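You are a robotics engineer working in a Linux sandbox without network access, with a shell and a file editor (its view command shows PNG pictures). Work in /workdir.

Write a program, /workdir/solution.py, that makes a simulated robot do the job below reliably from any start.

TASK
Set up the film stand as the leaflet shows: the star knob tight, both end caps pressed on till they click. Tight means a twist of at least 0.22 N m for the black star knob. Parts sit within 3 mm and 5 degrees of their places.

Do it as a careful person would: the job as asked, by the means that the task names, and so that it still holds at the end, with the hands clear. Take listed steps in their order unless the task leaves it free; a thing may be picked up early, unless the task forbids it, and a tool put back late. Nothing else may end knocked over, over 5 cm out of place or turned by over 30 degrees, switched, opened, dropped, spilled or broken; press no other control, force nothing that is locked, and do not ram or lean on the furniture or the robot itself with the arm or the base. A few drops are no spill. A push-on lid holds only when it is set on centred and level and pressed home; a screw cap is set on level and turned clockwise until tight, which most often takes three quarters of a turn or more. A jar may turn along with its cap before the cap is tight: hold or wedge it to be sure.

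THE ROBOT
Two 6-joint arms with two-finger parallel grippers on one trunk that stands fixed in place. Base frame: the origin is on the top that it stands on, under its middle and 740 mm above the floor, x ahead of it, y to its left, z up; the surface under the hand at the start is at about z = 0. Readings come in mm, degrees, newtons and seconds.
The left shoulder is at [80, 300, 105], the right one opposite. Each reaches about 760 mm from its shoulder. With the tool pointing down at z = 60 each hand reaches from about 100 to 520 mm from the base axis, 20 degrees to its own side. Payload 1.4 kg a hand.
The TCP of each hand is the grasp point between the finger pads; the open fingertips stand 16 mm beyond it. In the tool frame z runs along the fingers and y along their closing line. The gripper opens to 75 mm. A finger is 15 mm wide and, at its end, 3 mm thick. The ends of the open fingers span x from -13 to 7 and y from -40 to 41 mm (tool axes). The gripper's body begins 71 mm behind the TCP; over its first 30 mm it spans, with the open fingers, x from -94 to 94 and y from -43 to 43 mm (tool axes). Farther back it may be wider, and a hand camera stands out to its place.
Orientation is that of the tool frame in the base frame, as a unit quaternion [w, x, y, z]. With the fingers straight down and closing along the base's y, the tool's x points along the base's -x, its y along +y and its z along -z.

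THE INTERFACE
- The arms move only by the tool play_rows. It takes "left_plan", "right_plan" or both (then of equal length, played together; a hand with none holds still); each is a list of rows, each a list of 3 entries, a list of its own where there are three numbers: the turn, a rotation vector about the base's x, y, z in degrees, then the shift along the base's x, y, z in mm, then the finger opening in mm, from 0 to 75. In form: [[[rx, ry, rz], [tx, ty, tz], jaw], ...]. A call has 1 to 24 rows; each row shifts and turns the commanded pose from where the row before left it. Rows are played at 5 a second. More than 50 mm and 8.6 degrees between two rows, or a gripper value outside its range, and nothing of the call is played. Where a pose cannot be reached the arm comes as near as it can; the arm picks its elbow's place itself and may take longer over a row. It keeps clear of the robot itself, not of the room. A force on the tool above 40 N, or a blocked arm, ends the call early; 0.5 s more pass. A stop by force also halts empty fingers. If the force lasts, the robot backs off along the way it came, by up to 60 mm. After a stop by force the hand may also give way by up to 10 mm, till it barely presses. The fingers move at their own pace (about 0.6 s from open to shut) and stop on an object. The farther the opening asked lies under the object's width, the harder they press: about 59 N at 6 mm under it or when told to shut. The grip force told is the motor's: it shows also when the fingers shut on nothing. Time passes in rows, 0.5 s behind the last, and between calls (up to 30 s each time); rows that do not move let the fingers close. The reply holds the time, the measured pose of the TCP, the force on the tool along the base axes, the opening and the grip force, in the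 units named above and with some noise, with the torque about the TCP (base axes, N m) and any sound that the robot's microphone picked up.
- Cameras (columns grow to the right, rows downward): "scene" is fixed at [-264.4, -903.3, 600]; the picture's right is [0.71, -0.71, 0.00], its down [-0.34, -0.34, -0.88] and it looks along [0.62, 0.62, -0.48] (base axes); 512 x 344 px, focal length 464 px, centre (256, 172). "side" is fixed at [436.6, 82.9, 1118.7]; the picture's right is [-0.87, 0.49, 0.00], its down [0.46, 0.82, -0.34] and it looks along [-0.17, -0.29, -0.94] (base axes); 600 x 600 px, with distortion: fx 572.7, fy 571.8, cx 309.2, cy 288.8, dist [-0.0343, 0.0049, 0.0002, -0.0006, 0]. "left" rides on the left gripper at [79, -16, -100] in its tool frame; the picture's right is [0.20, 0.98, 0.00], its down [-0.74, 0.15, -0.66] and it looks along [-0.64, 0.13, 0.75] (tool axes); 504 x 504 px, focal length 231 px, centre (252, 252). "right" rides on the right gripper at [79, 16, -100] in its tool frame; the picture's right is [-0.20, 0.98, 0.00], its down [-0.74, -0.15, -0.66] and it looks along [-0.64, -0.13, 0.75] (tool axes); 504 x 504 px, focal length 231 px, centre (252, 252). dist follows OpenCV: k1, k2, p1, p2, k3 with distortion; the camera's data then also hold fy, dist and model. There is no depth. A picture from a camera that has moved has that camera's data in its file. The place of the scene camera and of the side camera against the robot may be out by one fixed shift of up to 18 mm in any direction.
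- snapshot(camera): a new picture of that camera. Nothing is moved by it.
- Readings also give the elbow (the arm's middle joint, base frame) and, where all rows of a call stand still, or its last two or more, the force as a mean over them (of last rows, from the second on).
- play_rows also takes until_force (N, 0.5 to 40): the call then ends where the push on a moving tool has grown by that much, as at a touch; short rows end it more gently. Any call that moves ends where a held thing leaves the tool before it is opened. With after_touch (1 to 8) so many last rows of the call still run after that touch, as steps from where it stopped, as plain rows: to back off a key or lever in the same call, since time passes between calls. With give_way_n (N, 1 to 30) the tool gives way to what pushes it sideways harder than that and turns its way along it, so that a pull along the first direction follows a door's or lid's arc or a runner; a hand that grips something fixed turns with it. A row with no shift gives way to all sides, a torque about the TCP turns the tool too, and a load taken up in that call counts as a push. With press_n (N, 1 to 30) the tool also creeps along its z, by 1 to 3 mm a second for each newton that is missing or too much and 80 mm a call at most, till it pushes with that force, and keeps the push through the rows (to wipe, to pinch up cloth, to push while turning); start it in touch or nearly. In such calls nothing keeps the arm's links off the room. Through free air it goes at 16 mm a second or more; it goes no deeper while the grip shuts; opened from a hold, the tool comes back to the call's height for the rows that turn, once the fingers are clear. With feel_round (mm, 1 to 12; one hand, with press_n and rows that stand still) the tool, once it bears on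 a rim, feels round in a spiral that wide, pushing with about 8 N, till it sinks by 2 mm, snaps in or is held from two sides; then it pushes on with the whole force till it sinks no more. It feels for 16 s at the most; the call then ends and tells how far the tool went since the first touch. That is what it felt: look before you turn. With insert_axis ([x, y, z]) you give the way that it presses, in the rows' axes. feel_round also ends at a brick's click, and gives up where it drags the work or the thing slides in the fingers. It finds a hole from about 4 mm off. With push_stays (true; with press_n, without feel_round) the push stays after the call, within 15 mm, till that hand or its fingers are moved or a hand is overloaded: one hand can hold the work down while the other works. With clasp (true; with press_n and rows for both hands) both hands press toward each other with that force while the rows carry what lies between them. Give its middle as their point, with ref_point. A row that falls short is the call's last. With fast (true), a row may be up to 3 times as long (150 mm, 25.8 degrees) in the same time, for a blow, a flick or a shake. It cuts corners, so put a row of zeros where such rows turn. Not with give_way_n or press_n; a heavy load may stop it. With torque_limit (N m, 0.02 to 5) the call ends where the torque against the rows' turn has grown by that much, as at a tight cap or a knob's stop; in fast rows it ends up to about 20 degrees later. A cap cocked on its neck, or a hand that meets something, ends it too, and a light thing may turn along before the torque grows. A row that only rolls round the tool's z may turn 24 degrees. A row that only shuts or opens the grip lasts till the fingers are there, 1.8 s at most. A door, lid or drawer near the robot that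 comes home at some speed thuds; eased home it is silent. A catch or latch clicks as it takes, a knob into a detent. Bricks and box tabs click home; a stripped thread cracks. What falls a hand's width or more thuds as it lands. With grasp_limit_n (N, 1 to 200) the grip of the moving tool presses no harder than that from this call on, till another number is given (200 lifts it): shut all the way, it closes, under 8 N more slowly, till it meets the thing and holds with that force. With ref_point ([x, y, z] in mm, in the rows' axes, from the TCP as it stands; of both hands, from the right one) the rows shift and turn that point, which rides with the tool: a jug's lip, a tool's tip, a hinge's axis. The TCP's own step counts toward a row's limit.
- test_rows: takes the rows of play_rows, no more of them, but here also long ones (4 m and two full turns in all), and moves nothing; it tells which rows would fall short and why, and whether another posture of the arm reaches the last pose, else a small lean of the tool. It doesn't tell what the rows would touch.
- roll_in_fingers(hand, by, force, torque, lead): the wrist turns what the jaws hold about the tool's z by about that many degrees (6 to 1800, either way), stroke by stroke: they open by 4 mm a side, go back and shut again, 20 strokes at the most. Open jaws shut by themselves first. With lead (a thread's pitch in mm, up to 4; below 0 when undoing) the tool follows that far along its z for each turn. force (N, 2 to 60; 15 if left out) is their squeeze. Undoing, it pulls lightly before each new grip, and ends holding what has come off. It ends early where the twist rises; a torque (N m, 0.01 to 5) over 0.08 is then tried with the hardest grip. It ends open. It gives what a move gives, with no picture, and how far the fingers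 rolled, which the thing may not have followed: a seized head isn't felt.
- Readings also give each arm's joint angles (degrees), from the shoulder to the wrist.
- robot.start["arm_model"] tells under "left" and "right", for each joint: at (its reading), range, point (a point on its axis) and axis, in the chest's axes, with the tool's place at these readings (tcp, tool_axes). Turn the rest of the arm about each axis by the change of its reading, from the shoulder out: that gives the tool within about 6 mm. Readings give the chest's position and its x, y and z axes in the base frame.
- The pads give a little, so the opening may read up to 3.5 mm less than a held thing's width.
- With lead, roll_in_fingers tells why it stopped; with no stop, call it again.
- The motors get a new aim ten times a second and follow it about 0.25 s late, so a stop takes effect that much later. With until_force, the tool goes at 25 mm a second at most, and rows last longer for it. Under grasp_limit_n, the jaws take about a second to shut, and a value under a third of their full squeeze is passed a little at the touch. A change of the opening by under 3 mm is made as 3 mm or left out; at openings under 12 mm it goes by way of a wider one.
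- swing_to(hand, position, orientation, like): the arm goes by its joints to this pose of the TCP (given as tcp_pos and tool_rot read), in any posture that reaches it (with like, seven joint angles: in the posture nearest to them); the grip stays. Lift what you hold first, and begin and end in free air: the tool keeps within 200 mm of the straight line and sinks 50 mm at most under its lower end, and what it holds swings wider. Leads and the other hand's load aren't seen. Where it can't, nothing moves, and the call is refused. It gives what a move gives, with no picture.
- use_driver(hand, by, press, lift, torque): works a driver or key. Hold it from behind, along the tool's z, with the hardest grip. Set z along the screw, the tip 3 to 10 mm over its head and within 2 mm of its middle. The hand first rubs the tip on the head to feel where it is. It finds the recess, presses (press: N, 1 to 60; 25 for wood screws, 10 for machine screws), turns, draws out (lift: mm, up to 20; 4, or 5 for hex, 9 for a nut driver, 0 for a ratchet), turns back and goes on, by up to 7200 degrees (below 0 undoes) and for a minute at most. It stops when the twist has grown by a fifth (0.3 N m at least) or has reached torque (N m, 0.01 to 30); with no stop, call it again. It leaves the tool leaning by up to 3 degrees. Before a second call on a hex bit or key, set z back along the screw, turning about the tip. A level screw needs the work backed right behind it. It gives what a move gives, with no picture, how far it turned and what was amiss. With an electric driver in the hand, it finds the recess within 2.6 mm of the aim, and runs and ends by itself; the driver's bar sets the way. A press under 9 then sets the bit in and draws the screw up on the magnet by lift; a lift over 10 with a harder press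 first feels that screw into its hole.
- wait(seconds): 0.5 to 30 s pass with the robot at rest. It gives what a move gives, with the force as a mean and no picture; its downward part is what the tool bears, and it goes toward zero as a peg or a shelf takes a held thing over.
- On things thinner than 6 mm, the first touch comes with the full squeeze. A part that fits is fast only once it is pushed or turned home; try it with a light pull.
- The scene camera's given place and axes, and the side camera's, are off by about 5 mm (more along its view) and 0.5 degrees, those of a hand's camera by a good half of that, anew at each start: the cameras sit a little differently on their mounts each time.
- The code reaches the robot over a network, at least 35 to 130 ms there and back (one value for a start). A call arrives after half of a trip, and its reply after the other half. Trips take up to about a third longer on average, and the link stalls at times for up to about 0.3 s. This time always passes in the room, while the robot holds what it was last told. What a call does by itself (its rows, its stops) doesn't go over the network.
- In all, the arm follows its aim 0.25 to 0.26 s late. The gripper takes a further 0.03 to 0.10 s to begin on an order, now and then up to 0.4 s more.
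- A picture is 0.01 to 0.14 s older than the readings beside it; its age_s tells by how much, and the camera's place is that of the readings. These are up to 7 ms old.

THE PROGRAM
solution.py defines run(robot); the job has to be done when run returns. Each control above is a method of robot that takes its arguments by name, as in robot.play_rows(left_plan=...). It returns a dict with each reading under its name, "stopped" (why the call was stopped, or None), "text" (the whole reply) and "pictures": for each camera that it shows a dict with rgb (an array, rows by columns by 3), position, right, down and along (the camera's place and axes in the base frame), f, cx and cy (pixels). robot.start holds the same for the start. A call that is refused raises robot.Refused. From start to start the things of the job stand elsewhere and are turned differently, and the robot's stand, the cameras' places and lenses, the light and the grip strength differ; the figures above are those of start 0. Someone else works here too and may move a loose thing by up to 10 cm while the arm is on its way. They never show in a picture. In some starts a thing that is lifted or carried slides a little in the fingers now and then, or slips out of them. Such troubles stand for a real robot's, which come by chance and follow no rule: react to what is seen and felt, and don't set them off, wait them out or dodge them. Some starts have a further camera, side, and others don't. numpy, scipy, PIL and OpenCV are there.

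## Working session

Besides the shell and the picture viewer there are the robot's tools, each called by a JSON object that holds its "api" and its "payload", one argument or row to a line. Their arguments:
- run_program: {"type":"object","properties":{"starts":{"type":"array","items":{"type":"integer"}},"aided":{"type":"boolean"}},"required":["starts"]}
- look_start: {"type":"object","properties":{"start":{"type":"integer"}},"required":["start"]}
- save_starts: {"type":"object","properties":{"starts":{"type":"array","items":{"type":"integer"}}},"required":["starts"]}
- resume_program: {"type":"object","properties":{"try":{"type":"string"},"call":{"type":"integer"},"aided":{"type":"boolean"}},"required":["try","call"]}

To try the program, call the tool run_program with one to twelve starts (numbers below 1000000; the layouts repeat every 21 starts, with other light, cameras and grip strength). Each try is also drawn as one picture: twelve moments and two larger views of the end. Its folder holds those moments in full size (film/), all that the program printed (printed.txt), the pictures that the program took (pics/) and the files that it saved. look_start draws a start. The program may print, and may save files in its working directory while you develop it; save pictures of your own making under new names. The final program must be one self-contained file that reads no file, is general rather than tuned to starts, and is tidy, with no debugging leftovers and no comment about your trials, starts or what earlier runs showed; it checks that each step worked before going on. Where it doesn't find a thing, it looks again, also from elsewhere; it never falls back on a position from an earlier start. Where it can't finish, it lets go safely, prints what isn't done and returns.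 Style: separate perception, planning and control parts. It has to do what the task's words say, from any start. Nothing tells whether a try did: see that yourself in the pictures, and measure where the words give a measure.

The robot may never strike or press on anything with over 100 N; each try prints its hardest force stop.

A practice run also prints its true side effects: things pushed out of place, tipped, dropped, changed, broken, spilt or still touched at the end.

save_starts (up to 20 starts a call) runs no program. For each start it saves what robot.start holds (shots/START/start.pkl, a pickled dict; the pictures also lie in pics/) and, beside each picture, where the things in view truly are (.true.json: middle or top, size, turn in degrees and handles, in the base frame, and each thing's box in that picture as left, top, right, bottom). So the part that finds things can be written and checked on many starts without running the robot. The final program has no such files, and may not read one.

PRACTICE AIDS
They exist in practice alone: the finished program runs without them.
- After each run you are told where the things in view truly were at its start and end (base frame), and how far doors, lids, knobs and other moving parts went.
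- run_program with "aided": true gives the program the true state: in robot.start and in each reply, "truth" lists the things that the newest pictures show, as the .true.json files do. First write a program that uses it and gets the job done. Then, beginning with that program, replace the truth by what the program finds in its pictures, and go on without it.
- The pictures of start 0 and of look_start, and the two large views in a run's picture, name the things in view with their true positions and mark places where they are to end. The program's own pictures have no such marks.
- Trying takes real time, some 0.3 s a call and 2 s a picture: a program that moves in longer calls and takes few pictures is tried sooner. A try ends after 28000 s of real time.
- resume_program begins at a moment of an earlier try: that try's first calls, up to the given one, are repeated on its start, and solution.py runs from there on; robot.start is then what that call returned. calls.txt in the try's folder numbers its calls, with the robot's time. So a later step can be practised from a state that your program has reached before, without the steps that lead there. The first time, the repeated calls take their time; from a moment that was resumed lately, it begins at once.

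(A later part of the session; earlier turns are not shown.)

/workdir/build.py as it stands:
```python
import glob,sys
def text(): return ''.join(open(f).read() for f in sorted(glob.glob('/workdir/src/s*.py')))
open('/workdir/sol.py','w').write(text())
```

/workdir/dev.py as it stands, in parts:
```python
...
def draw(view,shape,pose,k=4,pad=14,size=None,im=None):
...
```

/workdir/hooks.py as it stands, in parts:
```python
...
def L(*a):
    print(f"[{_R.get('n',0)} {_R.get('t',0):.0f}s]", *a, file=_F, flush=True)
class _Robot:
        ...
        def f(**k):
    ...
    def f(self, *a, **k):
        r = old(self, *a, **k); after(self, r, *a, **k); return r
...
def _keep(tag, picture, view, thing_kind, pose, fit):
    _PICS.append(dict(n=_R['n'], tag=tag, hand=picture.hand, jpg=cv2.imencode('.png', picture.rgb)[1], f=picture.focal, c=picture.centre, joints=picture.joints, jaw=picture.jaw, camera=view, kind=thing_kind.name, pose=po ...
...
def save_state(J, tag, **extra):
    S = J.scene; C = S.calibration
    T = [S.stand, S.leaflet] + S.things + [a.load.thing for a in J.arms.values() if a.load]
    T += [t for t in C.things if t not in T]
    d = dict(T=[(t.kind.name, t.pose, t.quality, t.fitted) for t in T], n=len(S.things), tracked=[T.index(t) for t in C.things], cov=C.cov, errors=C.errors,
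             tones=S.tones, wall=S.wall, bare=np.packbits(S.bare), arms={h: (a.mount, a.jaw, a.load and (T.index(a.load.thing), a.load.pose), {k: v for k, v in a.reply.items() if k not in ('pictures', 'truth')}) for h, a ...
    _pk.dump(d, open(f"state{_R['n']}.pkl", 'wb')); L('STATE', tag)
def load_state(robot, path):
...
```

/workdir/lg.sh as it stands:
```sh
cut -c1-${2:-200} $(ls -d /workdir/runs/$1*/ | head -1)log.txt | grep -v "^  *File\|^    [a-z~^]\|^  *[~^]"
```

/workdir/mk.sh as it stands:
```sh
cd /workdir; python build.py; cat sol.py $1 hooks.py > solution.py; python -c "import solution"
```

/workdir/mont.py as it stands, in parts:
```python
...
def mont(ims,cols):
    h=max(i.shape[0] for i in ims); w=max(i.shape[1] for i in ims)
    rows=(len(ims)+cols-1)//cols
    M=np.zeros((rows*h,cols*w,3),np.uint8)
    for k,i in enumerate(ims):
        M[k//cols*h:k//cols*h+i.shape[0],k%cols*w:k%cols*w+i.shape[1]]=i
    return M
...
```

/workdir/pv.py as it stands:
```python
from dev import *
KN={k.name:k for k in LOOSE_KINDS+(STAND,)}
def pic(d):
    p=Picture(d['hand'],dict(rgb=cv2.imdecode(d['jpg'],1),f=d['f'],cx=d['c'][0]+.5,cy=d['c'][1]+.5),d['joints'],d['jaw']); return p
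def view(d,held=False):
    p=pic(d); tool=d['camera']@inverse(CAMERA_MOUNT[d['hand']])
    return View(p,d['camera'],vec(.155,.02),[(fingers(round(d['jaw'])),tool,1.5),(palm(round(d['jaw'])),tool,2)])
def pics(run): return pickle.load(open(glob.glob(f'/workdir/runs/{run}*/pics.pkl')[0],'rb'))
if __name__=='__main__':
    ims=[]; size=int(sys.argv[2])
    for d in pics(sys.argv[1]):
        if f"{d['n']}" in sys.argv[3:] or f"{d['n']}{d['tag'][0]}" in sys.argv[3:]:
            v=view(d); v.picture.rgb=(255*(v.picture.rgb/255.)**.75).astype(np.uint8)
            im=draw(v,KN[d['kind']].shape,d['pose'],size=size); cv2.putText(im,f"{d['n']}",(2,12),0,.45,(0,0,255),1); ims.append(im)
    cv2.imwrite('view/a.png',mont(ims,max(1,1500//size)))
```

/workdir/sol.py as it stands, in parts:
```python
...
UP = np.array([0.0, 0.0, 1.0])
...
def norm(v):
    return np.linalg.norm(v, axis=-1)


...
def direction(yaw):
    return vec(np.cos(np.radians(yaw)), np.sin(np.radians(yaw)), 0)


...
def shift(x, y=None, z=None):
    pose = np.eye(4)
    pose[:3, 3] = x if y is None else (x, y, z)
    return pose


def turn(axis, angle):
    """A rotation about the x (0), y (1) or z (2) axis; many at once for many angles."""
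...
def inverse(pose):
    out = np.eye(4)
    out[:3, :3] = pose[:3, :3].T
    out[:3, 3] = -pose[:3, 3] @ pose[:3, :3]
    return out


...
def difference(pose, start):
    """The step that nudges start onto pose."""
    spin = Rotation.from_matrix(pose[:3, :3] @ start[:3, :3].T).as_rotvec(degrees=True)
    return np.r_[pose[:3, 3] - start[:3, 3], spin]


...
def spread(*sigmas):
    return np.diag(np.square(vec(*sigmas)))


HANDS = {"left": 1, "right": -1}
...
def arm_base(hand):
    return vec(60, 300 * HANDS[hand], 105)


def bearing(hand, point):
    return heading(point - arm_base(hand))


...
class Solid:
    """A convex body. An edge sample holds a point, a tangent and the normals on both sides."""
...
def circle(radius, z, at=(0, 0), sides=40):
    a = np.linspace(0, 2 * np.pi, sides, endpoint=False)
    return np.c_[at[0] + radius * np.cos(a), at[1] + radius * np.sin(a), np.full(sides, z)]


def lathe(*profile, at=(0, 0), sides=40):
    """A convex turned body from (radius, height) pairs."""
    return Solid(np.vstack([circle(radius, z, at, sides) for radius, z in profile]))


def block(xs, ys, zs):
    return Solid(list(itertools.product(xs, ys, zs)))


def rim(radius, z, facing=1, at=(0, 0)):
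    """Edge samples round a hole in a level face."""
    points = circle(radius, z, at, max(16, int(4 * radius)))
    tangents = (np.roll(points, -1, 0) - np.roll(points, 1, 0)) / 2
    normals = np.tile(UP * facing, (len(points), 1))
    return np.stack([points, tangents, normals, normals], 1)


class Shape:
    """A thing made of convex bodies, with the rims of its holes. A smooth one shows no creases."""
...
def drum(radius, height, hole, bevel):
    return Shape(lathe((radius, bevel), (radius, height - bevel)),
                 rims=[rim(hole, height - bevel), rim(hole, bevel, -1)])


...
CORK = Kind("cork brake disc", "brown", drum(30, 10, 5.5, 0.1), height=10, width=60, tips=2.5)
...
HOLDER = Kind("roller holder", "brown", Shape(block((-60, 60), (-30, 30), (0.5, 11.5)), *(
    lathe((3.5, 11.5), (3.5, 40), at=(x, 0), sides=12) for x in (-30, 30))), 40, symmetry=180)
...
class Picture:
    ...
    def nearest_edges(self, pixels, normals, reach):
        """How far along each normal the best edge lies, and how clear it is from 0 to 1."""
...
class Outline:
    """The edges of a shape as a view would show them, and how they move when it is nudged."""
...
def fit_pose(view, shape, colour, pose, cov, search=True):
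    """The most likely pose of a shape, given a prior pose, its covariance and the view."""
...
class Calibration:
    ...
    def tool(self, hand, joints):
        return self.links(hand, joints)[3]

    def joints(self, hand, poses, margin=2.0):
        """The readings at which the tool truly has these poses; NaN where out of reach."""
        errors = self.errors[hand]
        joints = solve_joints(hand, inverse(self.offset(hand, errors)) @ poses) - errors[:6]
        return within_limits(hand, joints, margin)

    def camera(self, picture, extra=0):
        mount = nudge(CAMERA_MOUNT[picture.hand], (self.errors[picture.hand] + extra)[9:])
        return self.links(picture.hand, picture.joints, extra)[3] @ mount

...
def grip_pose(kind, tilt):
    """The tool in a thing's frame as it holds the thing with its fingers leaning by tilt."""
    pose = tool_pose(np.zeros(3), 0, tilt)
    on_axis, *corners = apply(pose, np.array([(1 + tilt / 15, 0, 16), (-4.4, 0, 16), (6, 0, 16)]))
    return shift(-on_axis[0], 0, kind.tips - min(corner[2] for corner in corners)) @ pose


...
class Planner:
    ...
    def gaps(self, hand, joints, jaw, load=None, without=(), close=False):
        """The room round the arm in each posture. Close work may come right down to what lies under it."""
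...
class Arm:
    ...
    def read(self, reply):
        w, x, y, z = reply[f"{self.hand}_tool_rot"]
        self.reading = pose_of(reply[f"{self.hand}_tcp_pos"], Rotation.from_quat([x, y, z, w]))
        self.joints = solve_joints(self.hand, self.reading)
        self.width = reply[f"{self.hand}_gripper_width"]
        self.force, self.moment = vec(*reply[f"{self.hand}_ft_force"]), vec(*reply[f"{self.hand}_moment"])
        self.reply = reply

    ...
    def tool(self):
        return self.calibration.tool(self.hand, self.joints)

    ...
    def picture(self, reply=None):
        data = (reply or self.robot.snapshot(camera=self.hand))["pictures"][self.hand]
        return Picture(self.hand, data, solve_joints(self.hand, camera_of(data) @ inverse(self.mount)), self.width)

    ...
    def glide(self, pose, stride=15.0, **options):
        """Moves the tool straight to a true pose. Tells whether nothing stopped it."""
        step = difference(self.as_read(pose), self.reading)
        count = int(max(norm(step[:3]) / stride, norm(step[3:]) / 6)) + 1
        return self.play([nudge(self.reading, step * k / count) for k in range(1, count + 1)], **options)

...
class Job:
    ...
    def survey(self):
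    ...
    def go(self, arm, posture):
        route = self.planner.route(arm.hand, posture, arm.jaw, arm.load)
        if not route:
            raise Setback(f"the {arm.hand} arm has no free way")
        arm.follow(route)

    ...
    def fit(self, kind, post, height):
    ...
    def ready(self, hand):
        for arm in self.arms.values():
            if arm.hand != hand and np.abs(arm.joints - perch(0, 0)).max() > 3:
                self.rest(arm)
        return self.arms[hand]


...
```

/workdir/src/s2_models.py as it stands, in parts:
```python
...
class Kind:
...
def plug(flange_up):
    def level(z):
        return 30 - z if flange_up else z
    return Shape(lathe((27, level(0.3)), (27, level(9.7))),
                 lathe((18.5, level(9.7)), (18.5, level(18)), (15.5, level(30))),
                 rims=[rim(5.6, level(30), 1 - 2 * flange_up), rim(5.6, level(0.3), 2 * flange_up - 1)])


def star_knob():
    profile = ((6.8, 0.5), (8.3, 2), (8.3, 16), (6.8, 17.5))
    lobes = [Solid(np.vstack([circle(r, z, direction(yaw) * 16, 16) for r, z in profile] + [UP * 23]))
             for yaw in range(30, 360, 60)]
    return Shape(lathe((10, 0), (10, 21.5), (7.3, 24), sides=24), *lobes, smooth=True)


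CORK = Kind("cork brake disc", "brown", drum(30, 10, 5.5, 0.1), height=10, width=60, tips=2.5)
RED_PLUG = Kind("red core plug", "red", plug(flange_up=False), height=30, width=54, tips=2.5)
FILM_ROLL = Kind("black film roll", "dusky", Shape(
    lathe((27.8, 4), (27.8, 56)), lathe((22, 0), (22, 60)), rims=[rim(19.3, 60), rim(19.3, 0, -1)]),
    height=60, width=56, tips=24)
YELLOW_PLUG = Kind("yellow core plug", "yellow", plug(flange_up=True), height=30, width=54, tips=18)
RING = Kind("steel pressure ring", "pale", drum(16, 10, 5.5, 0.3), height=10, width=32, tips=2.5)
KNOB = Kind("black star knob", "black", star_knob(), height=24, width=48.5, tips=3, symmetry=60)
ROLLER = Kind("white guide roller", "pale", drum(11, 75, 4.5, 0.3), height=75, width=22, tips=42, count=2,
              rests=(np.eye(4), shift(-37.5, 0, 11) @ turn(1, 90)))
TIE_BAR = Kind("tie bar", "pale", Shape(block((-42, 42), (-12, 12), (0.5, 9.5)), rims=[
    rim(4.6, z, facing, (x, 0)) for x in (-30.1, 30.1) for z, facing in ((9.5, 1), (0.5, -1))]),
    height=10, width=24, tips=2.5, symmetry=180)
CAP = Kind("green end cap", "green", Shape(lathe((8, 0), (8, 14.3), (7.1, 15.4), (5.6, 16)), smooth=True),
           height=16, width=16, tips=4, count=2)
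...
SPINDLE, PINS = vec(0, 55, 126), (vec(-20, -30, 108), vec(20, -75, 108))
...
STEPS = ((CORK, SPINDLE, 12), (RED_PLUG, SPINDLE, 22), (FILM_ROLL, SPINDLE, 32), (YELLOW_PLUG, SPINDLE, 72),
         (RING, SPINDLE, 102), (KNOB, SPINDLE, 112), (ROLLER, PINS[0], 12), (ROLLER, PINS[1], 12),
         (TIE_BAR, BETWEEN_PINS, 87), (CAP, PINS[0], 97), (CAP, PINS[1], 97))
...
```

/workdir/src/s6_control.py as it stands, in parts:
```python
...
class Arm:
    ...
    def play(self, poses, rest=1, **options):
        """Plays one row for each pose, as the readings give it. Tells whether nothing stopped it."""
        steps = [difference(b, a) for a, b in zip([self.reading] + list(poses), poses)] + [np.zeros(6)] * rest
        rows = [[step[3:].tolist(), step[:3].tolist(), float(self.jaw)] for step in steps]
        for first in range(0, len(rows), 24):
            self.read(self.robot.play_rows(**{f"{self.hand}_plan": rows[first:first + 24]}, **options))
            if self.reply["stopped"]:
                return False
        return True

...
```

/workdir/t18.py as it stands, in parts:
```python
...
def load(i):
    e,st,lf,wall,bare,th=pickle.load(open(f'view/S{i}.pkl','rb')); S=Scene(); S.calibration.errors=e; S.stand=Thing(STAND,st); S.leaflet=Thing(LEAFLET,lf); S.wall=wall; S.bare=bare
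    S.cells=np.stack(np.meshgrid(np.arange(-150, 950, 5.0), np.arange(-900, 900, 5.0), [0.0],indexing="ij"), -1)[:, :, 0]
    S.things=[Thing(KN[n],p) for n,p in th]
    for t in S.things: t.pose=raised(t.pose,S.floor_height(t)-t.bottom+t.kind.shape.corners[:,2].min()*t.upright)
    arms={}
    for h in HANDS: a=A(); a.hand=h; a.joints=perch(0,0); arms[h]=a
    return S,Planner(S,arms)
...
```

```bash
cd /workdir; python -W ignore pv.py 015 500 90 97l 124 131l 139 141
```

```text
(no output)
```

View /workdir/view/a.png

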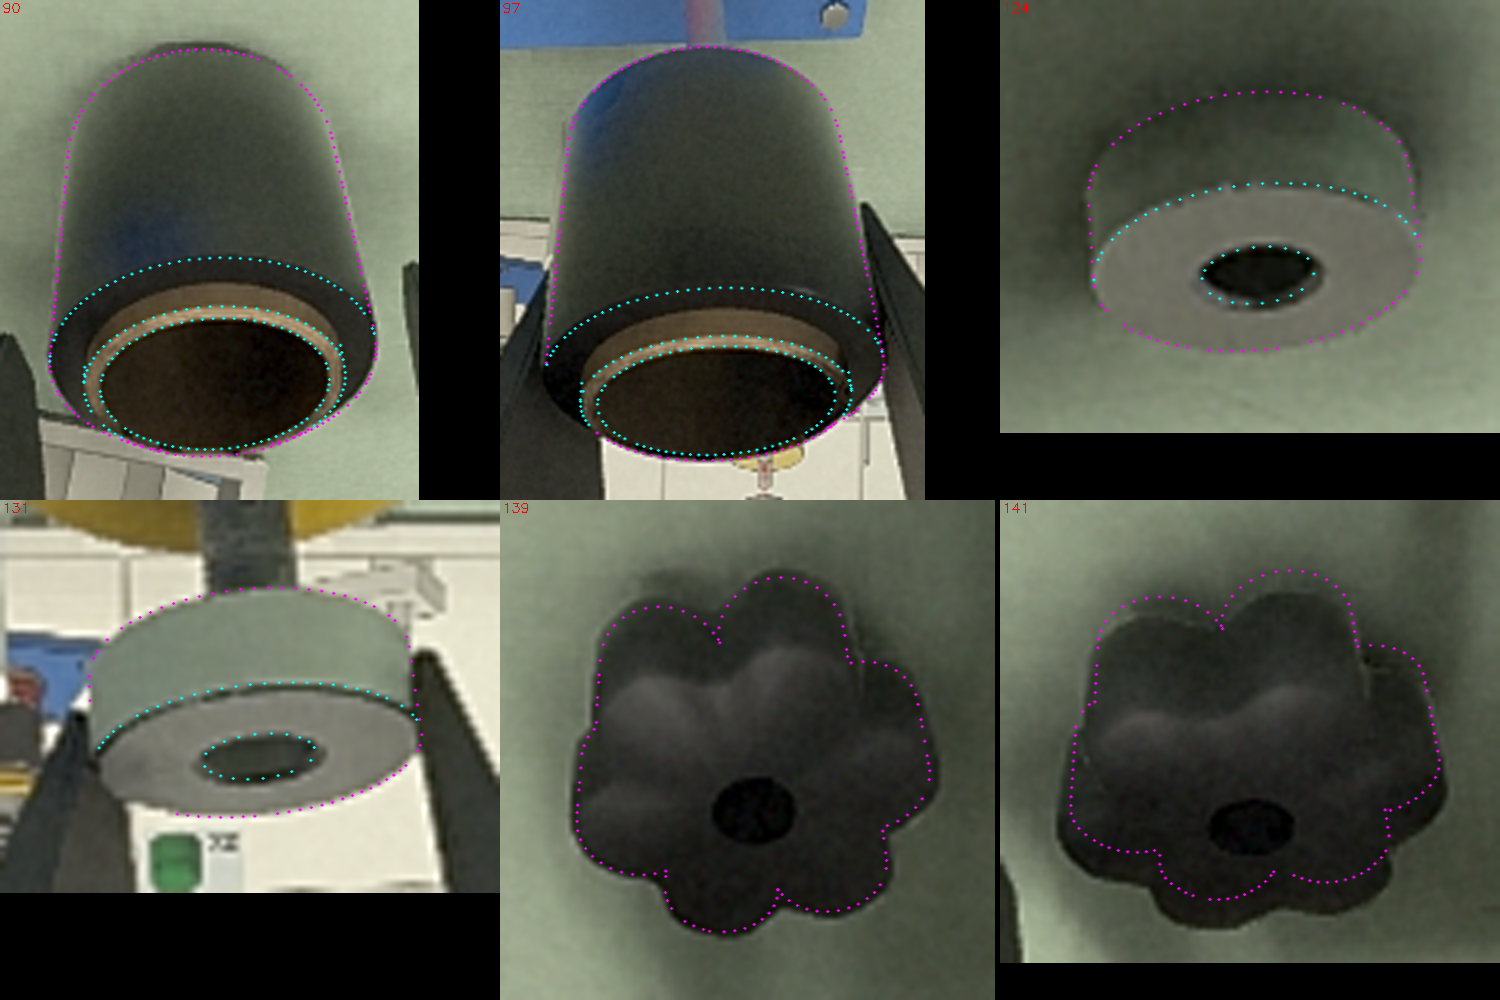

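```bash
cd /workdir && cat > x2.py <<'E'

def run(robot):
    job = Job(robot); job.survey(); P=job.planner; S=job.scene; seen=set()
    for t in list(S.things):
        if t.kind in (HOLDER,CORK) or t.kind in seen: continue
        seen.add(t.kind); h=min(HANDS,key=lambda h:norm(arm_base(h)-t.place)); arm=job.ready(h); arm.jaw=75.
        b=bearing(h,t.place); n=0
        for tilt,yaw,z in ((-15,0,30),(5,-50,20),(5,50,20),(25,0,20),(25,45,20),(44,0,15),(44,-30,15),(15,0,60)):
            pose=shift(t.place+UP*z)@turn(2,b+yaw)@grip_pose(t.kind,tilt); q=job.calibration.joints(h,pose)
            if np.isnan(q).any() or P.gaps(h,q[None],75)[0]<4: continue
            try: job.go(arm,q)
            except Setback as e: L(e); continue
            p=arm.picture(); _keep('set',p,job.calibration.camera(p),t.kind,t.pose,None); n+=1
        L(t.kind.name,n)
E
bash mk.sh x2.py
```

```text
(no output)
```

{"api": "run_program", "payload": {
  "starts": [4,15]
}}

```text
start 4: the program ran to its end; ended at 0 s after 1 calls; force stops 0; side effects: none; picture: runs/016_start4/film.png
truly, at the start (base frame, mm): cork brake disc middle [286.0, 267.0, 5.0], turned -158.0 degrees; red core plug middle [525.0, 181.0, 15.0], turned 150.0 degrees; black film roll middle [440.0, 275.0, 30.0], turned 46.0 degrees; yellow core plug middle [548.0, 334.0, 15.0], turned 8.0 degrees; steel pressure ring middle [413.0, 19.0, 5.0], turned 157.0 degrees; white guide roller middle [387.0, -10.0, 38.0], turned 91.0 degrees; white guide roller middle [234.0, -18.0, 38.0], turned 117.0 degrees; tie bar middle [218.0, 181.0, 5.0], turned -92.0 degrees; black star knob middle [118.0, -61.0, 12.0], turned -176.0 degrees; green end cap middle [153.0, 130.0, 8.0], turned 105.0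 degrees; green end cap middle [272.0, -163.0, 8.0], turned -83.0 degrees; roller holder middle [202.0, -110.0, 20.0], turned -135.0 degrees; leaflet middle [556.0, -75.0, 133.0], turned -143.0 degrees
truly, at the end (base frame, mm): cork brake disc middle [286.0, 267.0, 5.0], turned -158.0 degrees; red core plug middle [525.0, 181.0, 15.0], turned 150.0 degrees; black film roll middle [440.0, 275.0, 30.0], turned 46.0 degrees; yellow core plug middle [548.0, 334.0, 15.0], turned 8.0 degrees; steel pressure ring middle [413.0, 19.0, 5.0], turned 157.0 degrees; white guide roller middle [387.0, -10.0, 38.0], turned 91.0 degrees; white guide roller middle [234.0, -18.0, 38.0], turned 117.0 degrees; tie bar middle [218.0, 181.0, 5.0], turned -92.0 degrees; black star knob middle [118.0, -61.0, 12.0], turned -176.0 degrees; green end cap middle [153.0, 130.0, 8.0], turned 105.0 degrees; green end cap middle [272.0, -163.0, 8.0], turned -83.0 degrees; roller holder middle [202.0, -110.0, 20.0], turned -135.0 degrees; leaflet middle [556.0, -75.0, 133.0], turned -143.0 degrees
)(**k); _R['n'] += 1; _R['t'] = r.get('time_s', _R.get('t', 0))
           ~~~~~~~~~~~~^^
Refused: 75.1 is not a number from 0 to 75

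start 15: the program ran to its end; ended at 208 s after 120 calls; force stops 0; side effects: none; picture: runs/016_start15/film.png
truly, at the start (base frame, mm): cork brake disc middle [322.0, 265.0, 5.0], turned 102.0 degrees; red core plug middle [535.0, 234.0, 15.0], turned 157.0 degrees; black film roll middle [587.0, 314.0, 30.0], turned -175.0 degrees; yellow core plug middle [241.0, 365.0, 15.0], turned -54.0 degrees; steel pressure ring middle [646.0, 420.0, 5.0], turned 8.0 degrees; white guide roller middle [132.0, -103.0, 38.0], turned 8.0 degrees; white guide roller middle [91.0, -50.0, 38.0], turned 30.0 degrees; tie bar middle [360.0, -19.0, 5.0], turned 30.0 degrees; black star knob middle [314.0, -189.0, 12.0], turned 99.0 degrees; green end cap middle [431.0, 36.0, 8.0], turned -139.0 degrees; green end cap middle [176.0, -178.0, 8.0], turned 137.0 degrees; roller holder middle [237.0, -74.0, 20.0], turned -135.0 degrees; leaflet middle [553.0, -40.0, 133.0], turned -132.0 degrees
truly, at the end (base frame, mm): cork brake disc middle [322.0, 265.0, 5.0], turned 102.0 degrees; red core plug middle [535.0, 234.0, 15.0], turned 157.0 degrees; black film roll middle [587.0, 314.0, 30.0], turned -175.0 degrees; yellow core plug middle [318.0, 397.0, 15.0], turned -56.0 degrees; steel pressure ring middle [646.0, 420.0, 5.0], turned 8.0 degrees; white guide roller middle [132.0, -103.0, 38.0], turned 8.0 degrees; white guide roller middle [91.0, -50.0, 38.0], turned 30.0 degrees; tie bar middle [360.0, -19.0, 5.0], turned 30.0 degrees; black star knob middle [314.0, -189.0, 12.0], turned 99.0 degrees; green end cap middle [431.0, 36.0, 8.0], turned -139.0 degrees; green end cap middle [176.0, -178.0, 8.0], turned 137.0 degrees; roller holder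 middle [237.0, -74.0, 20.0], turned -135.0 degrees
```

```bash
cd /workdir && bash lg.sh 016_start4 | cut -c1-120;  bash lg.sh 016_start15 | cut -c1-120; cat > t19.py <<'E'
from pv import *
ims=[]
for d in pics('016_start4')+pics('016_start15'):
    if d['tag']=='set' and sys.argv[1] in d['kind']:
        v=view(d); k=KN[d['kind']]; f=fit_pose(v,k.shape,k.colour,d['pose'],spread(4,4,3,.5,.5,5)); v.picture.rgb=(255*(v.picture.rgb/255.)**.6).astype(np.uint8)
        ims.append(draw(v,k.shape,f.pose,size=370))
cv2.imwrite('view/a.png',mont(ims[:12],4))
E
python -W ignore t19.py knob
```

```text
[0 0s] Traceback (most recent call last):
Refused: 75.1 is not a number from 0 to 75

[0 0s] real 0.03262734413146973
[52 71s] survey 12 [] minq 0.6861199545313456
[52 71s] STATE survey
[58 107s] green end cap 3
[67 125s] tie bar 4
[82 151s] red core plug 7
[92 164s] yellow core plug 5
[105 187s] white guide roller 6
[110 194s] steel pressure ring 2
[119 206s] black star knob 4
[120 208s] the left arm has no free way
[120 208s] the left arm has no free way
[120 208s] the left arm has no free way
[120 208s] the left arm has no free way
[120 208s] black film roll 0
[120 208s] real 132.364399433136
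```

View /workdir/view/a.png

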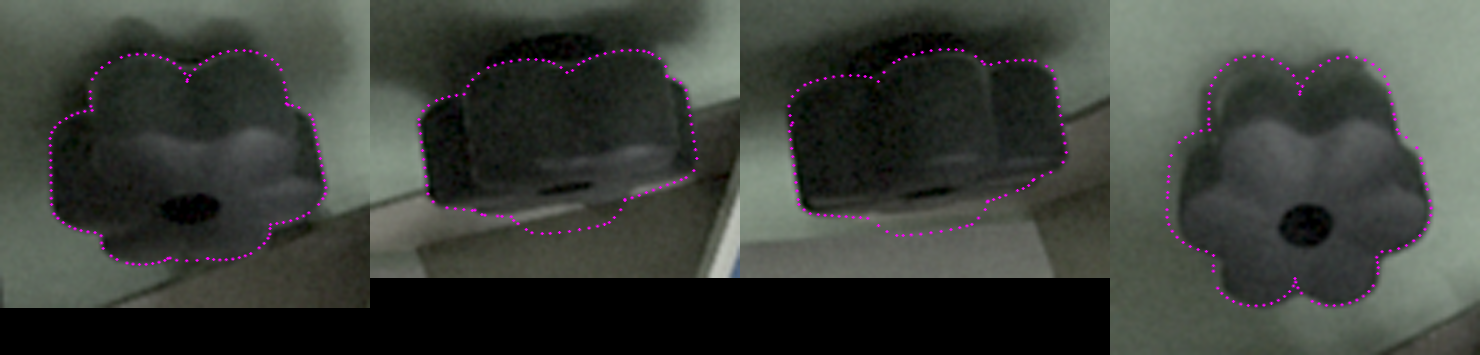

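```bash
cd /workdir && sed -i 's/float(self.jaw)\]/float(min(self.jaw, 75))]/' src/s6_control.py && cat > t20.py <<'E'
from pv import *
def knob(c,r,z0,b0,b1,hub,hole):
    prof=((r-b0,z0),(r,z0+b0),(r,24-b1),(r-b1*.3,24-b1*.3),(r-b1,24))
    return Shape(lathe((hub,0),(hub,24),sides=24),*[Solid(np.vstack([circle(a,z,direction(y)*c,16) for a,z in prof])) for y in range(30,360,60)],rims=[rim(hole,24)],smooth=True)
def roll(R,z,core,inner): return Shape(lathe((R,z),(R,60-z)),lathe((core,0),(core,60)),rims=[rim(inner,60),rim(inner,0,-1)])
def ring(b,hole): return drum(16,10,hole,b)
def cork(b,hole): return drum(30,10,hole,b)
def roller(b,hole): return drum(11,75,hole,b)
def plg(up):
    def f(b,t,r0,z1,r1,hole):
        l=lambda z:30-z if up else z
        return Shape(lathe((27,l(b)),(27,l(t))),lathe((r0,l(t)),(r0,l(z1)),(r1,l(30))),rims=[rim(hole,l(30),1-2*up),rim(hole,l(b),2*up-1)])
    return f
def cap(b0,z1,r1,z2,r2): return Shape(lathe((8-b0,0),(8,b0+.01),(8,z1),(r1,z2),(r2,16)),smooth=True)
def bar(b,x,hole): return Shape(block((-42,42),(-12,12),(b,10-b)),rims=[rim(hole,z,f,(s*x,0)) for s in (-1,1) for z,f in ((10-b,1),(b,-1))])
M={'knob':(knob,[16,8,6,1,1.5,12,5.5]),'film roll':(roll,[28,4,22,19.3]),'ring':(ring,[.3,6]),'cork':(cork,[.1,5.5]),'roller':(roller,[.3,4.5]),'red':(plg(False),[.3,9.7,18.5,18,15.5,5.6]),'yellow':(plg(True),[.3,9.7,18.5,18,15.5,5.6]),'cap':(cap,[.3,14.3,7.1,15.4,5.6]),'bar':(bar,[.4,30,4.6])}
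def data(name):
    D=[]
    for f in sorted(glob.glob('runs/01[5-9]*/pics.pkl')+glob.glob('runs/0[2-9]*/pics.pkl')):
        D+=[d for d in pickle.load(open(f,'rb')) if name in d['kind']]
    return D[::max(1,len(D)//14)]
def score(V,shape,poses):
    s=[]
    for v,p in zip(V,poses):
        f=fit_pose(v,shape,None,p,spread(2,2,2,.7,.7,3),search=False); o=Outline(v,shape,f.pose,most=250)
        if len(o.pixels)<8: s.append(0); continue
        r,c=v.picture.nearest_edges(o.pixels,o.normals,2); s.append((np.exp(-r*r/.5)*c).mean())
    return np.mean(s)
if __name__=='__main__':
  for name in sys.argv[1:]:
    fn,x=M[name]; x=np.array(x,float); D=data(name); V=[view(d) for d in D]; k=KN[D[0]['kind']]
    F=[fit_pose(v,fn(*x),k.colour,d['pose'],spread(4,4,3,.5,.5,5)) for v,d in zip(V,D)]
    V,poses=zip(*[(v,f.pose) for v,f in zip(V,F) if f.support>.35]); best=s0=score(V,fn(*x),poses)
    for step in (.8,.4,.4,.2,.1):
        for j in range(len(x)):
            for sg in (1,-1):
                while True:
                    y=x.copy(); y[j]+=sg*step
                    if y[j]<0: break
                    s=score(V,fn(*y),poses)
                    if s<=best+.001: break
                    best,x=s,y
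        poses=[fit_pose(v,fn(*x),None,p,spread(2,2,2,.7,.7,3),search=False).pose for v,p in zip(V,poses)]
    print(name,len(V),f'{s0:.2f}->{best:.2f}',x,flush=True)
    for v in V: v.picture.rgb=(255*(v.picture.rgb/255.)**.6).astype(np.uint8)
    cv2.imwrite(f'view/fit_{name.split()[-1]}.png',mont([draw(v,fn(*x),p,size=370) for v,p in list(zip(V,poses))[:8]],4))
E
export OMP_NUM_THREADS=1; (python -W ignore t20.py knob cap bar ring > o1 2>&1 & sleep 1; python -W ignore t20.py "film roll" cork roller red yellow > o2 2>&1; wait); cat o1 o2
```

```text
knob 6 0.52->0.66 [16.8  8.4  8.2  0.2  1.9 13.6  5.5]
cap 3 0.91->0.93 [ 0.7 14.7  6.3 15.5  4.8]
bar 4 0.66->0.68 [ 0.  30.   4.5]
ring 6 0.51->0.55 [0.1 6.4]
film roll 4 0.58->0.67 [28.2  4.5 22.  19.3]
cork 4 0.72->0.83 [0.5 5.5]
roller 6 0.64->0.68 [1.7 4.5]
red 11 0.66->0.71 [ 0.6  9.5 18.5 19.1 15.4  6. ]
yellow 4 0.77->0.81 [ 0.3  9.3 18.9 18.  15.7  5.4]
```

View /workdir/view/fit_knob.png

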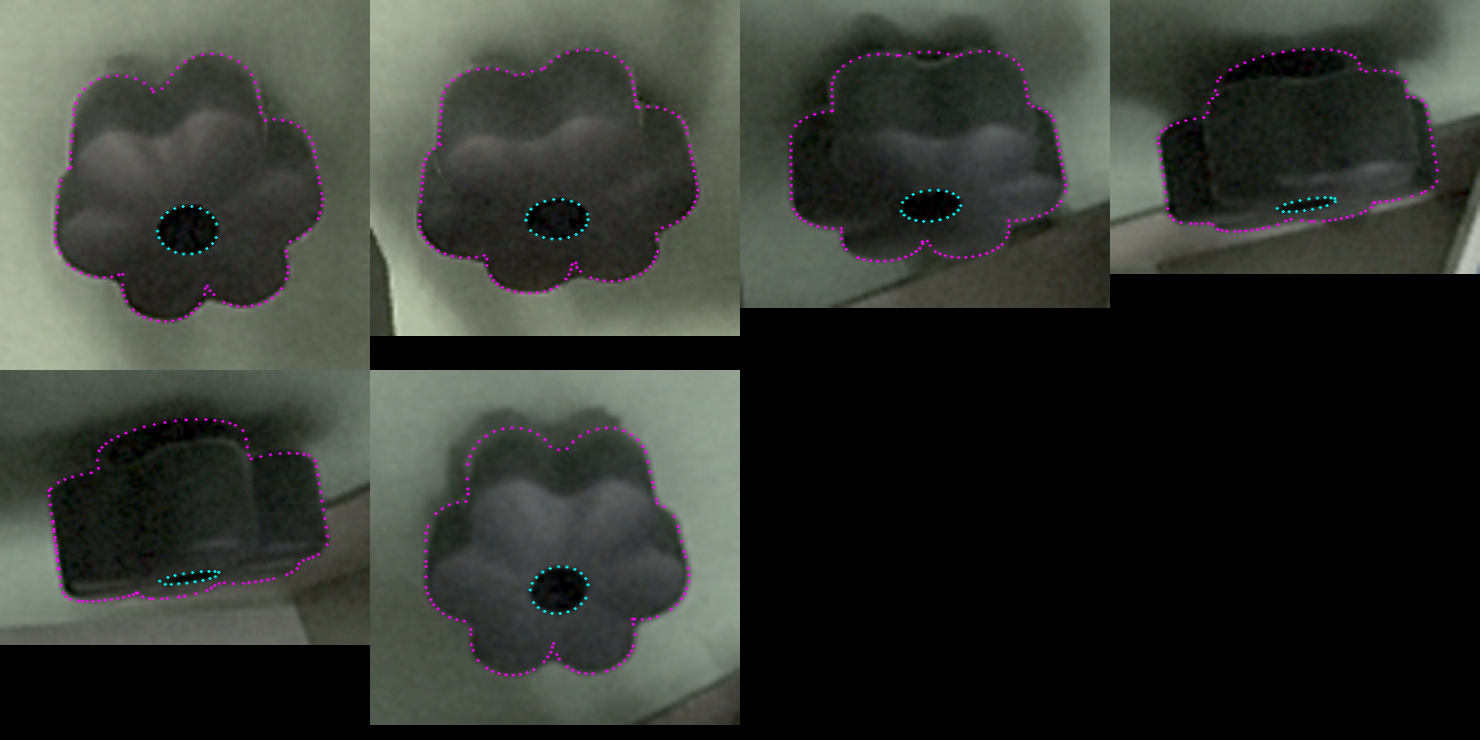

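```bash
cd /workdir && python -c "
import cv2,numpy as np
a=cv2.imread('view/fit_roller.png');b=cv2.imread('view/fit_cap.png');c=cv2.imread('view/fit_bar.png')
W=1480
p=lambda x:np.pad(x,((0,0),(0,W-x.shape[1]),(0,0)))
cv2.imwrite('view/a.png',np.vstack([p(a[:370]),p(b),p(c)]))"
```

```text
(no output)
```

View /workdir/view/a.png

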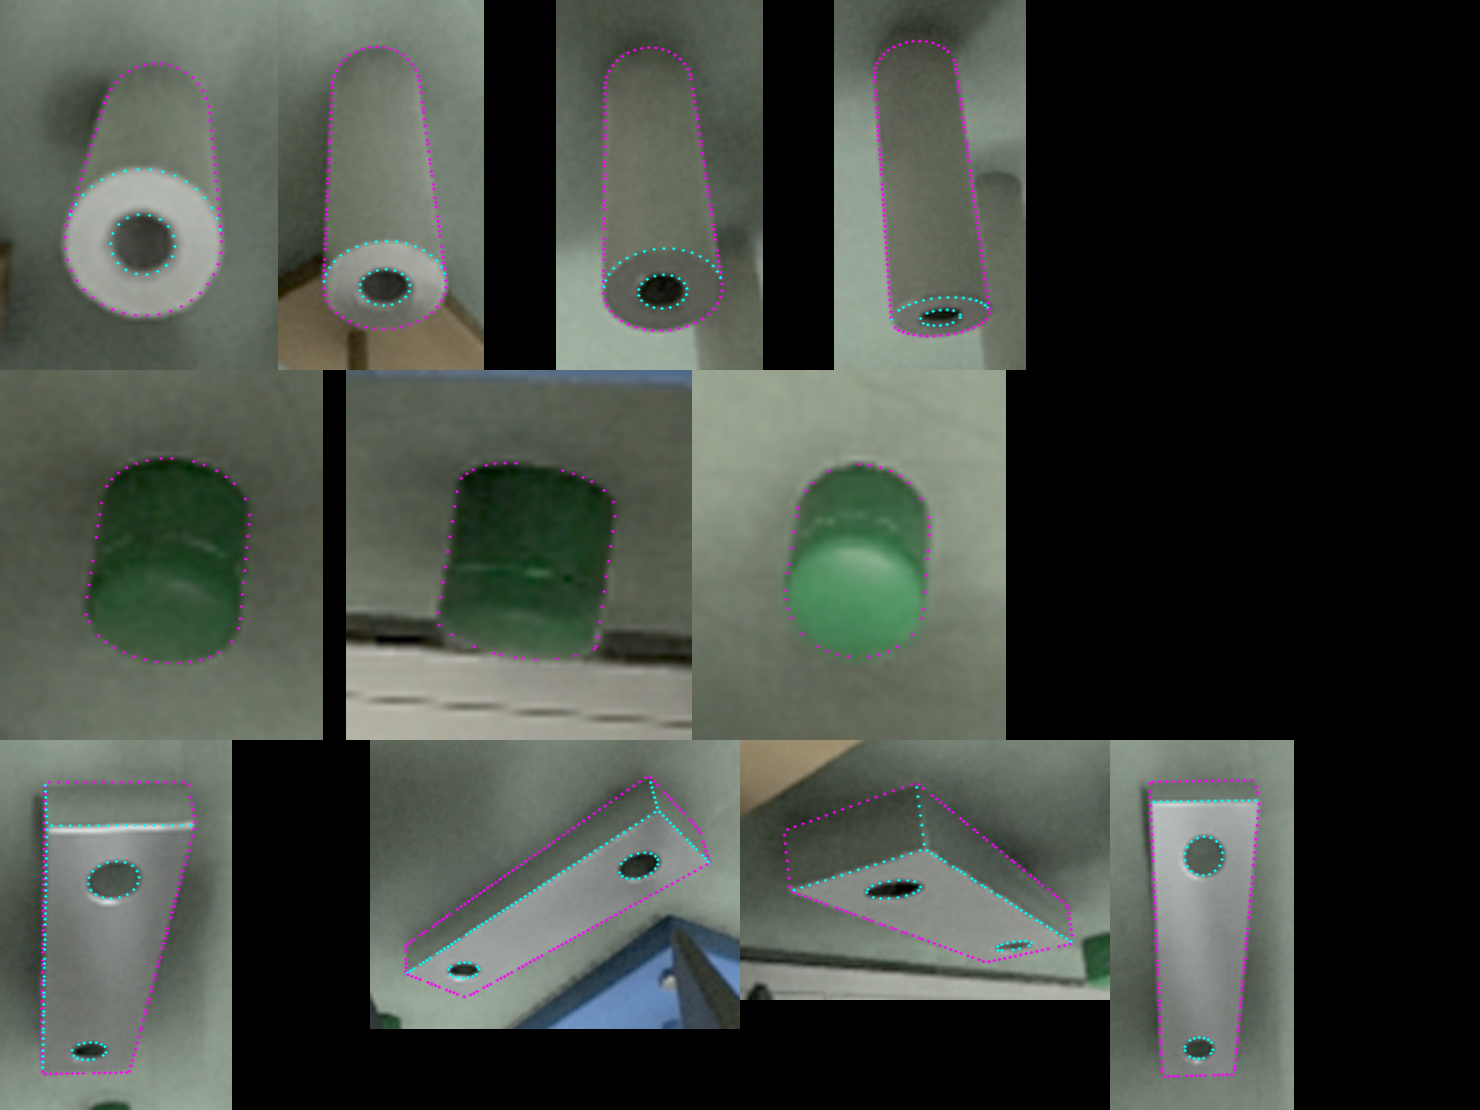

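```bash
cd /workdir && python - <<'E'
s=open('src/s2_models.py').read()
a=s.index('def star_knob'); b=s.index('CORK = Kind')
s=s[:a]+'''def star_knob():
    profile = ((7.7, 8), (8, 8.3), (8, 22.2), (7.4, 23.5), (6.2, 24))
    lobes = [lathe(*profile, at=direction(yaw) * 16, sides=16) for yaw in range(30, 360, 60)]
    return Shape(lathe((13, 0), (13, 24), sides=24), *lobes, rims=[rim(5.3, 24)], smooth=True)


'''+s[b:]
s=s.replace("width=48.5, tips=3,","width=48, tips=8,")
s=s.replace("drum(30, 10, 5.5, 0.1)","drum(30, 10, 5.5, 0.3)").replace("drum(16, 10, 5.5, 0.3)","drum(16, 10, 6.2, 0.2)").replace("drum(11, 75, 4.5, 0.3)","drum(11, 75, 4.5, 0.4)")
s=s.replace("lathe((27.8, 4), (27.8, 56))","lathe((28, 4.5), (28, 55.5))")
s=s.replace("(27, level(0.3)), (27, level(9.7))","(27, level(0.4)), (27, level(9.5))").replace("(18.5, level(9.7)), (18.5, level(18))","(18.6, level(9.5)), (18.6, level(18.6))").replace("rim(5.6, level(0.3)","rim(5.6, level(0.4)").replace("rim(5.6, level(30)","rim(5.9, level(30)")
s=s.replace("(-12, 12), (0.5, 9.5)","(-12, 12), (0.2, 9.8)").replace("rim(4.6, z, facing, (x, 0)) for x in (-30.1, 30.1) for z, facing in ((9.5, 1), (0.5, -1))","rim(4.5, z, facing, (x, 0)) for x in (-30.1, 30.1) for z, facing in ((9.8, 1), (0.2, -1))")
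s=s.replace("lathe((8, 0), (8, 14.3), (7.1, 15.4), (5.6, 16))","lathe((7.5, 0), (8, 0.5), (8, 14.5), (6.8, 15.5), (5, 16))")
open('src/s2_models.py','w').write(s)
E
cat > x1.py <<'E'

def run(robot):
    job,_ = load_state(robot,'/workdir/runs/015*/state137.pkl')
    def sp(arm,seat,seated):
        L('rel',difference(arm.tool,seated)); save_state(job,'knob on',seated=seated)
        _R['v']=1; axis=job.scene.stand.pose@shift(SPINDLE)
        T=arm.tool
        for k in range(1,9):
            P=axis@turn(2,-15*k)@inverse(axis)@T
            arm.glide(shift(0,0,arm.tool[2,3]-P[2,3])@P,rest=0,torque_limit=.3,press_n=5,insert_axis=[0,0,-1])
            L('z',difference(arm.tool,axis@turn(2,-15*k)@inverse(axis)@seated))
        p=arm.picture(); _keep('x',p,job.calibration.camera(p),KNOB,arm.tool@arm.load.pose,None)
        1/0
    job.special=sp
    job.fit(*STEPS[5])
E
bash mk.sh x1.py
```

```text
(no output)
```

{"api": "resume_program", "payload": {
  "try": "015_start0",
  "call": 137
}}

```text
start 0: the program ran to its end; ended at 247 s after 10 calls; force stops 0; side effects: film knob is still touched; picture: runs/017_start0/film.png
truly, at the start (base frame, mm): cork brake disc middle [344.0, 16.0, 5.0], turned -126.0 degrees; red core plug middle [520.0, 46.0, 15.0], turned 92.0 degrees; black film roll middle [454.0, -71.0, 30.0], turned 80.0 degrees; yellow core plug middle [146.0, -27.0, 15.0], turned 171.0 degrees; steel pressure ring middle [390.0, 150.0, 5.0], turned -4.0 degrees; white guide roller middle [481.0, -252.0, 38.0], turned 125.0 degrees; white guide roller middle [253.0, -227.0, 38.0], turned -173.0 degrees; tie bar middle [238.0, -198.0, 5.0], turned 162.0 degrees; black star knob middle [371.0, -678.0, 12.0], turned -105.0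 degrees; green end cap middle [250.0, -327.0, 8.0], turned -105.0 degrees; green end cap middle [266.0, -587.0, 8.0], turned 151.0 degrees; roller holder middle [420.0, -485.0, 20.0], turned -90.0 degrees; leaflet middle [634.0, -231.0, 133.0], turned -97.0 degrees
truly, at the end (base frame, mm): cork brake disc middle [370.0, -200.0, 17.0], turned -168.0 degrees; red core plug middle [369.0, -201.0, 37.0], turned 86.0 degrees; black film roll middle [370.0, -200.0, 62.0], turned 62.0 degrees; yellow core plug middle [370.0, -200.0, 87.0], turned 103.0 degrees; steel pressure ring middle [370.0, -200.0, 107.0], turned -51.0 degrees; white guide roller middle [481.0, -252.0, 38.0], turned 125.0 degrees; white guide roller middle [253.0, -227.0, 38.0], turned -173.0 degrees; tie bar middle [238.0, -198.0, 5.0], turned 162.0 degrees; black star knob middle [370.0, -203.0, 150.0], turned 41.0 degrees; green end cap middle [250.0, -327.0, 8.0], turned -105.0 degrees; green end cap middle [266.0, -587.0, 8.0], turned 151.0 degrees; leaflet middle [634.0, -231.0, 133.0], turned -97.0 degrees; roller holder middle [420.0, -485.0, 20.0], turned -90.0 degrees
.py", line 1461, in fit
    seated = self.put_on(arm, seat, way.place)
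  File "solution.py", line 1423, in put_on
    seated = self.aim(arm, seat)
  File "solution.py", line 1412, in aim
    raise Setback("the stand or the part can't be seen")
<run_path>.Setback: the stand or the part can't be seen
```

```bash
cd /workdir && ls runs | tail -2; bash lg.sh 017 330
```

```text
016_start4
017_start0
[137 0s] transfer black star knob [ 378.76 -684.33    0.  ] right 16 cost 3.1 lift 25/25
[139 234s] obs black star knob q0.86 sh1.00 [ 374.7 -680.6    0.4] [ 374.7 -680.5    0.2]
[141 236s] obs black star knob q0.81 sh1.00 [ 374.9 -681.4    1.2] [ 374.7 -680.7    0.5]
[142 237s]    r 4 [  0.9  -1.4 -14.8] {'until_force': 12} [366.8, -684.4, 30.4] F [1.4, -1.1, 1.1] M [-0.01, 0.01, 0.0] w 64.8 []
[143 239s] grip 0.0 46.8 [-3.7  4.6  0.8]
[144 240s] STATE taken black star knob
[147 247s] obs film stand None [ 373.  -254.2   -0.1]
[147 247s] load q0.80 sh0.82 shift [-1.6 -0.4 -0.1 -0.1 -0.6  0.1] at [  0.23  54.91 137.02]
[147 247s] Traceback (most recent call last):
<run_path>.Setback: the stand or the part can't be seen

[147 247s] real 7.556802272796631
```

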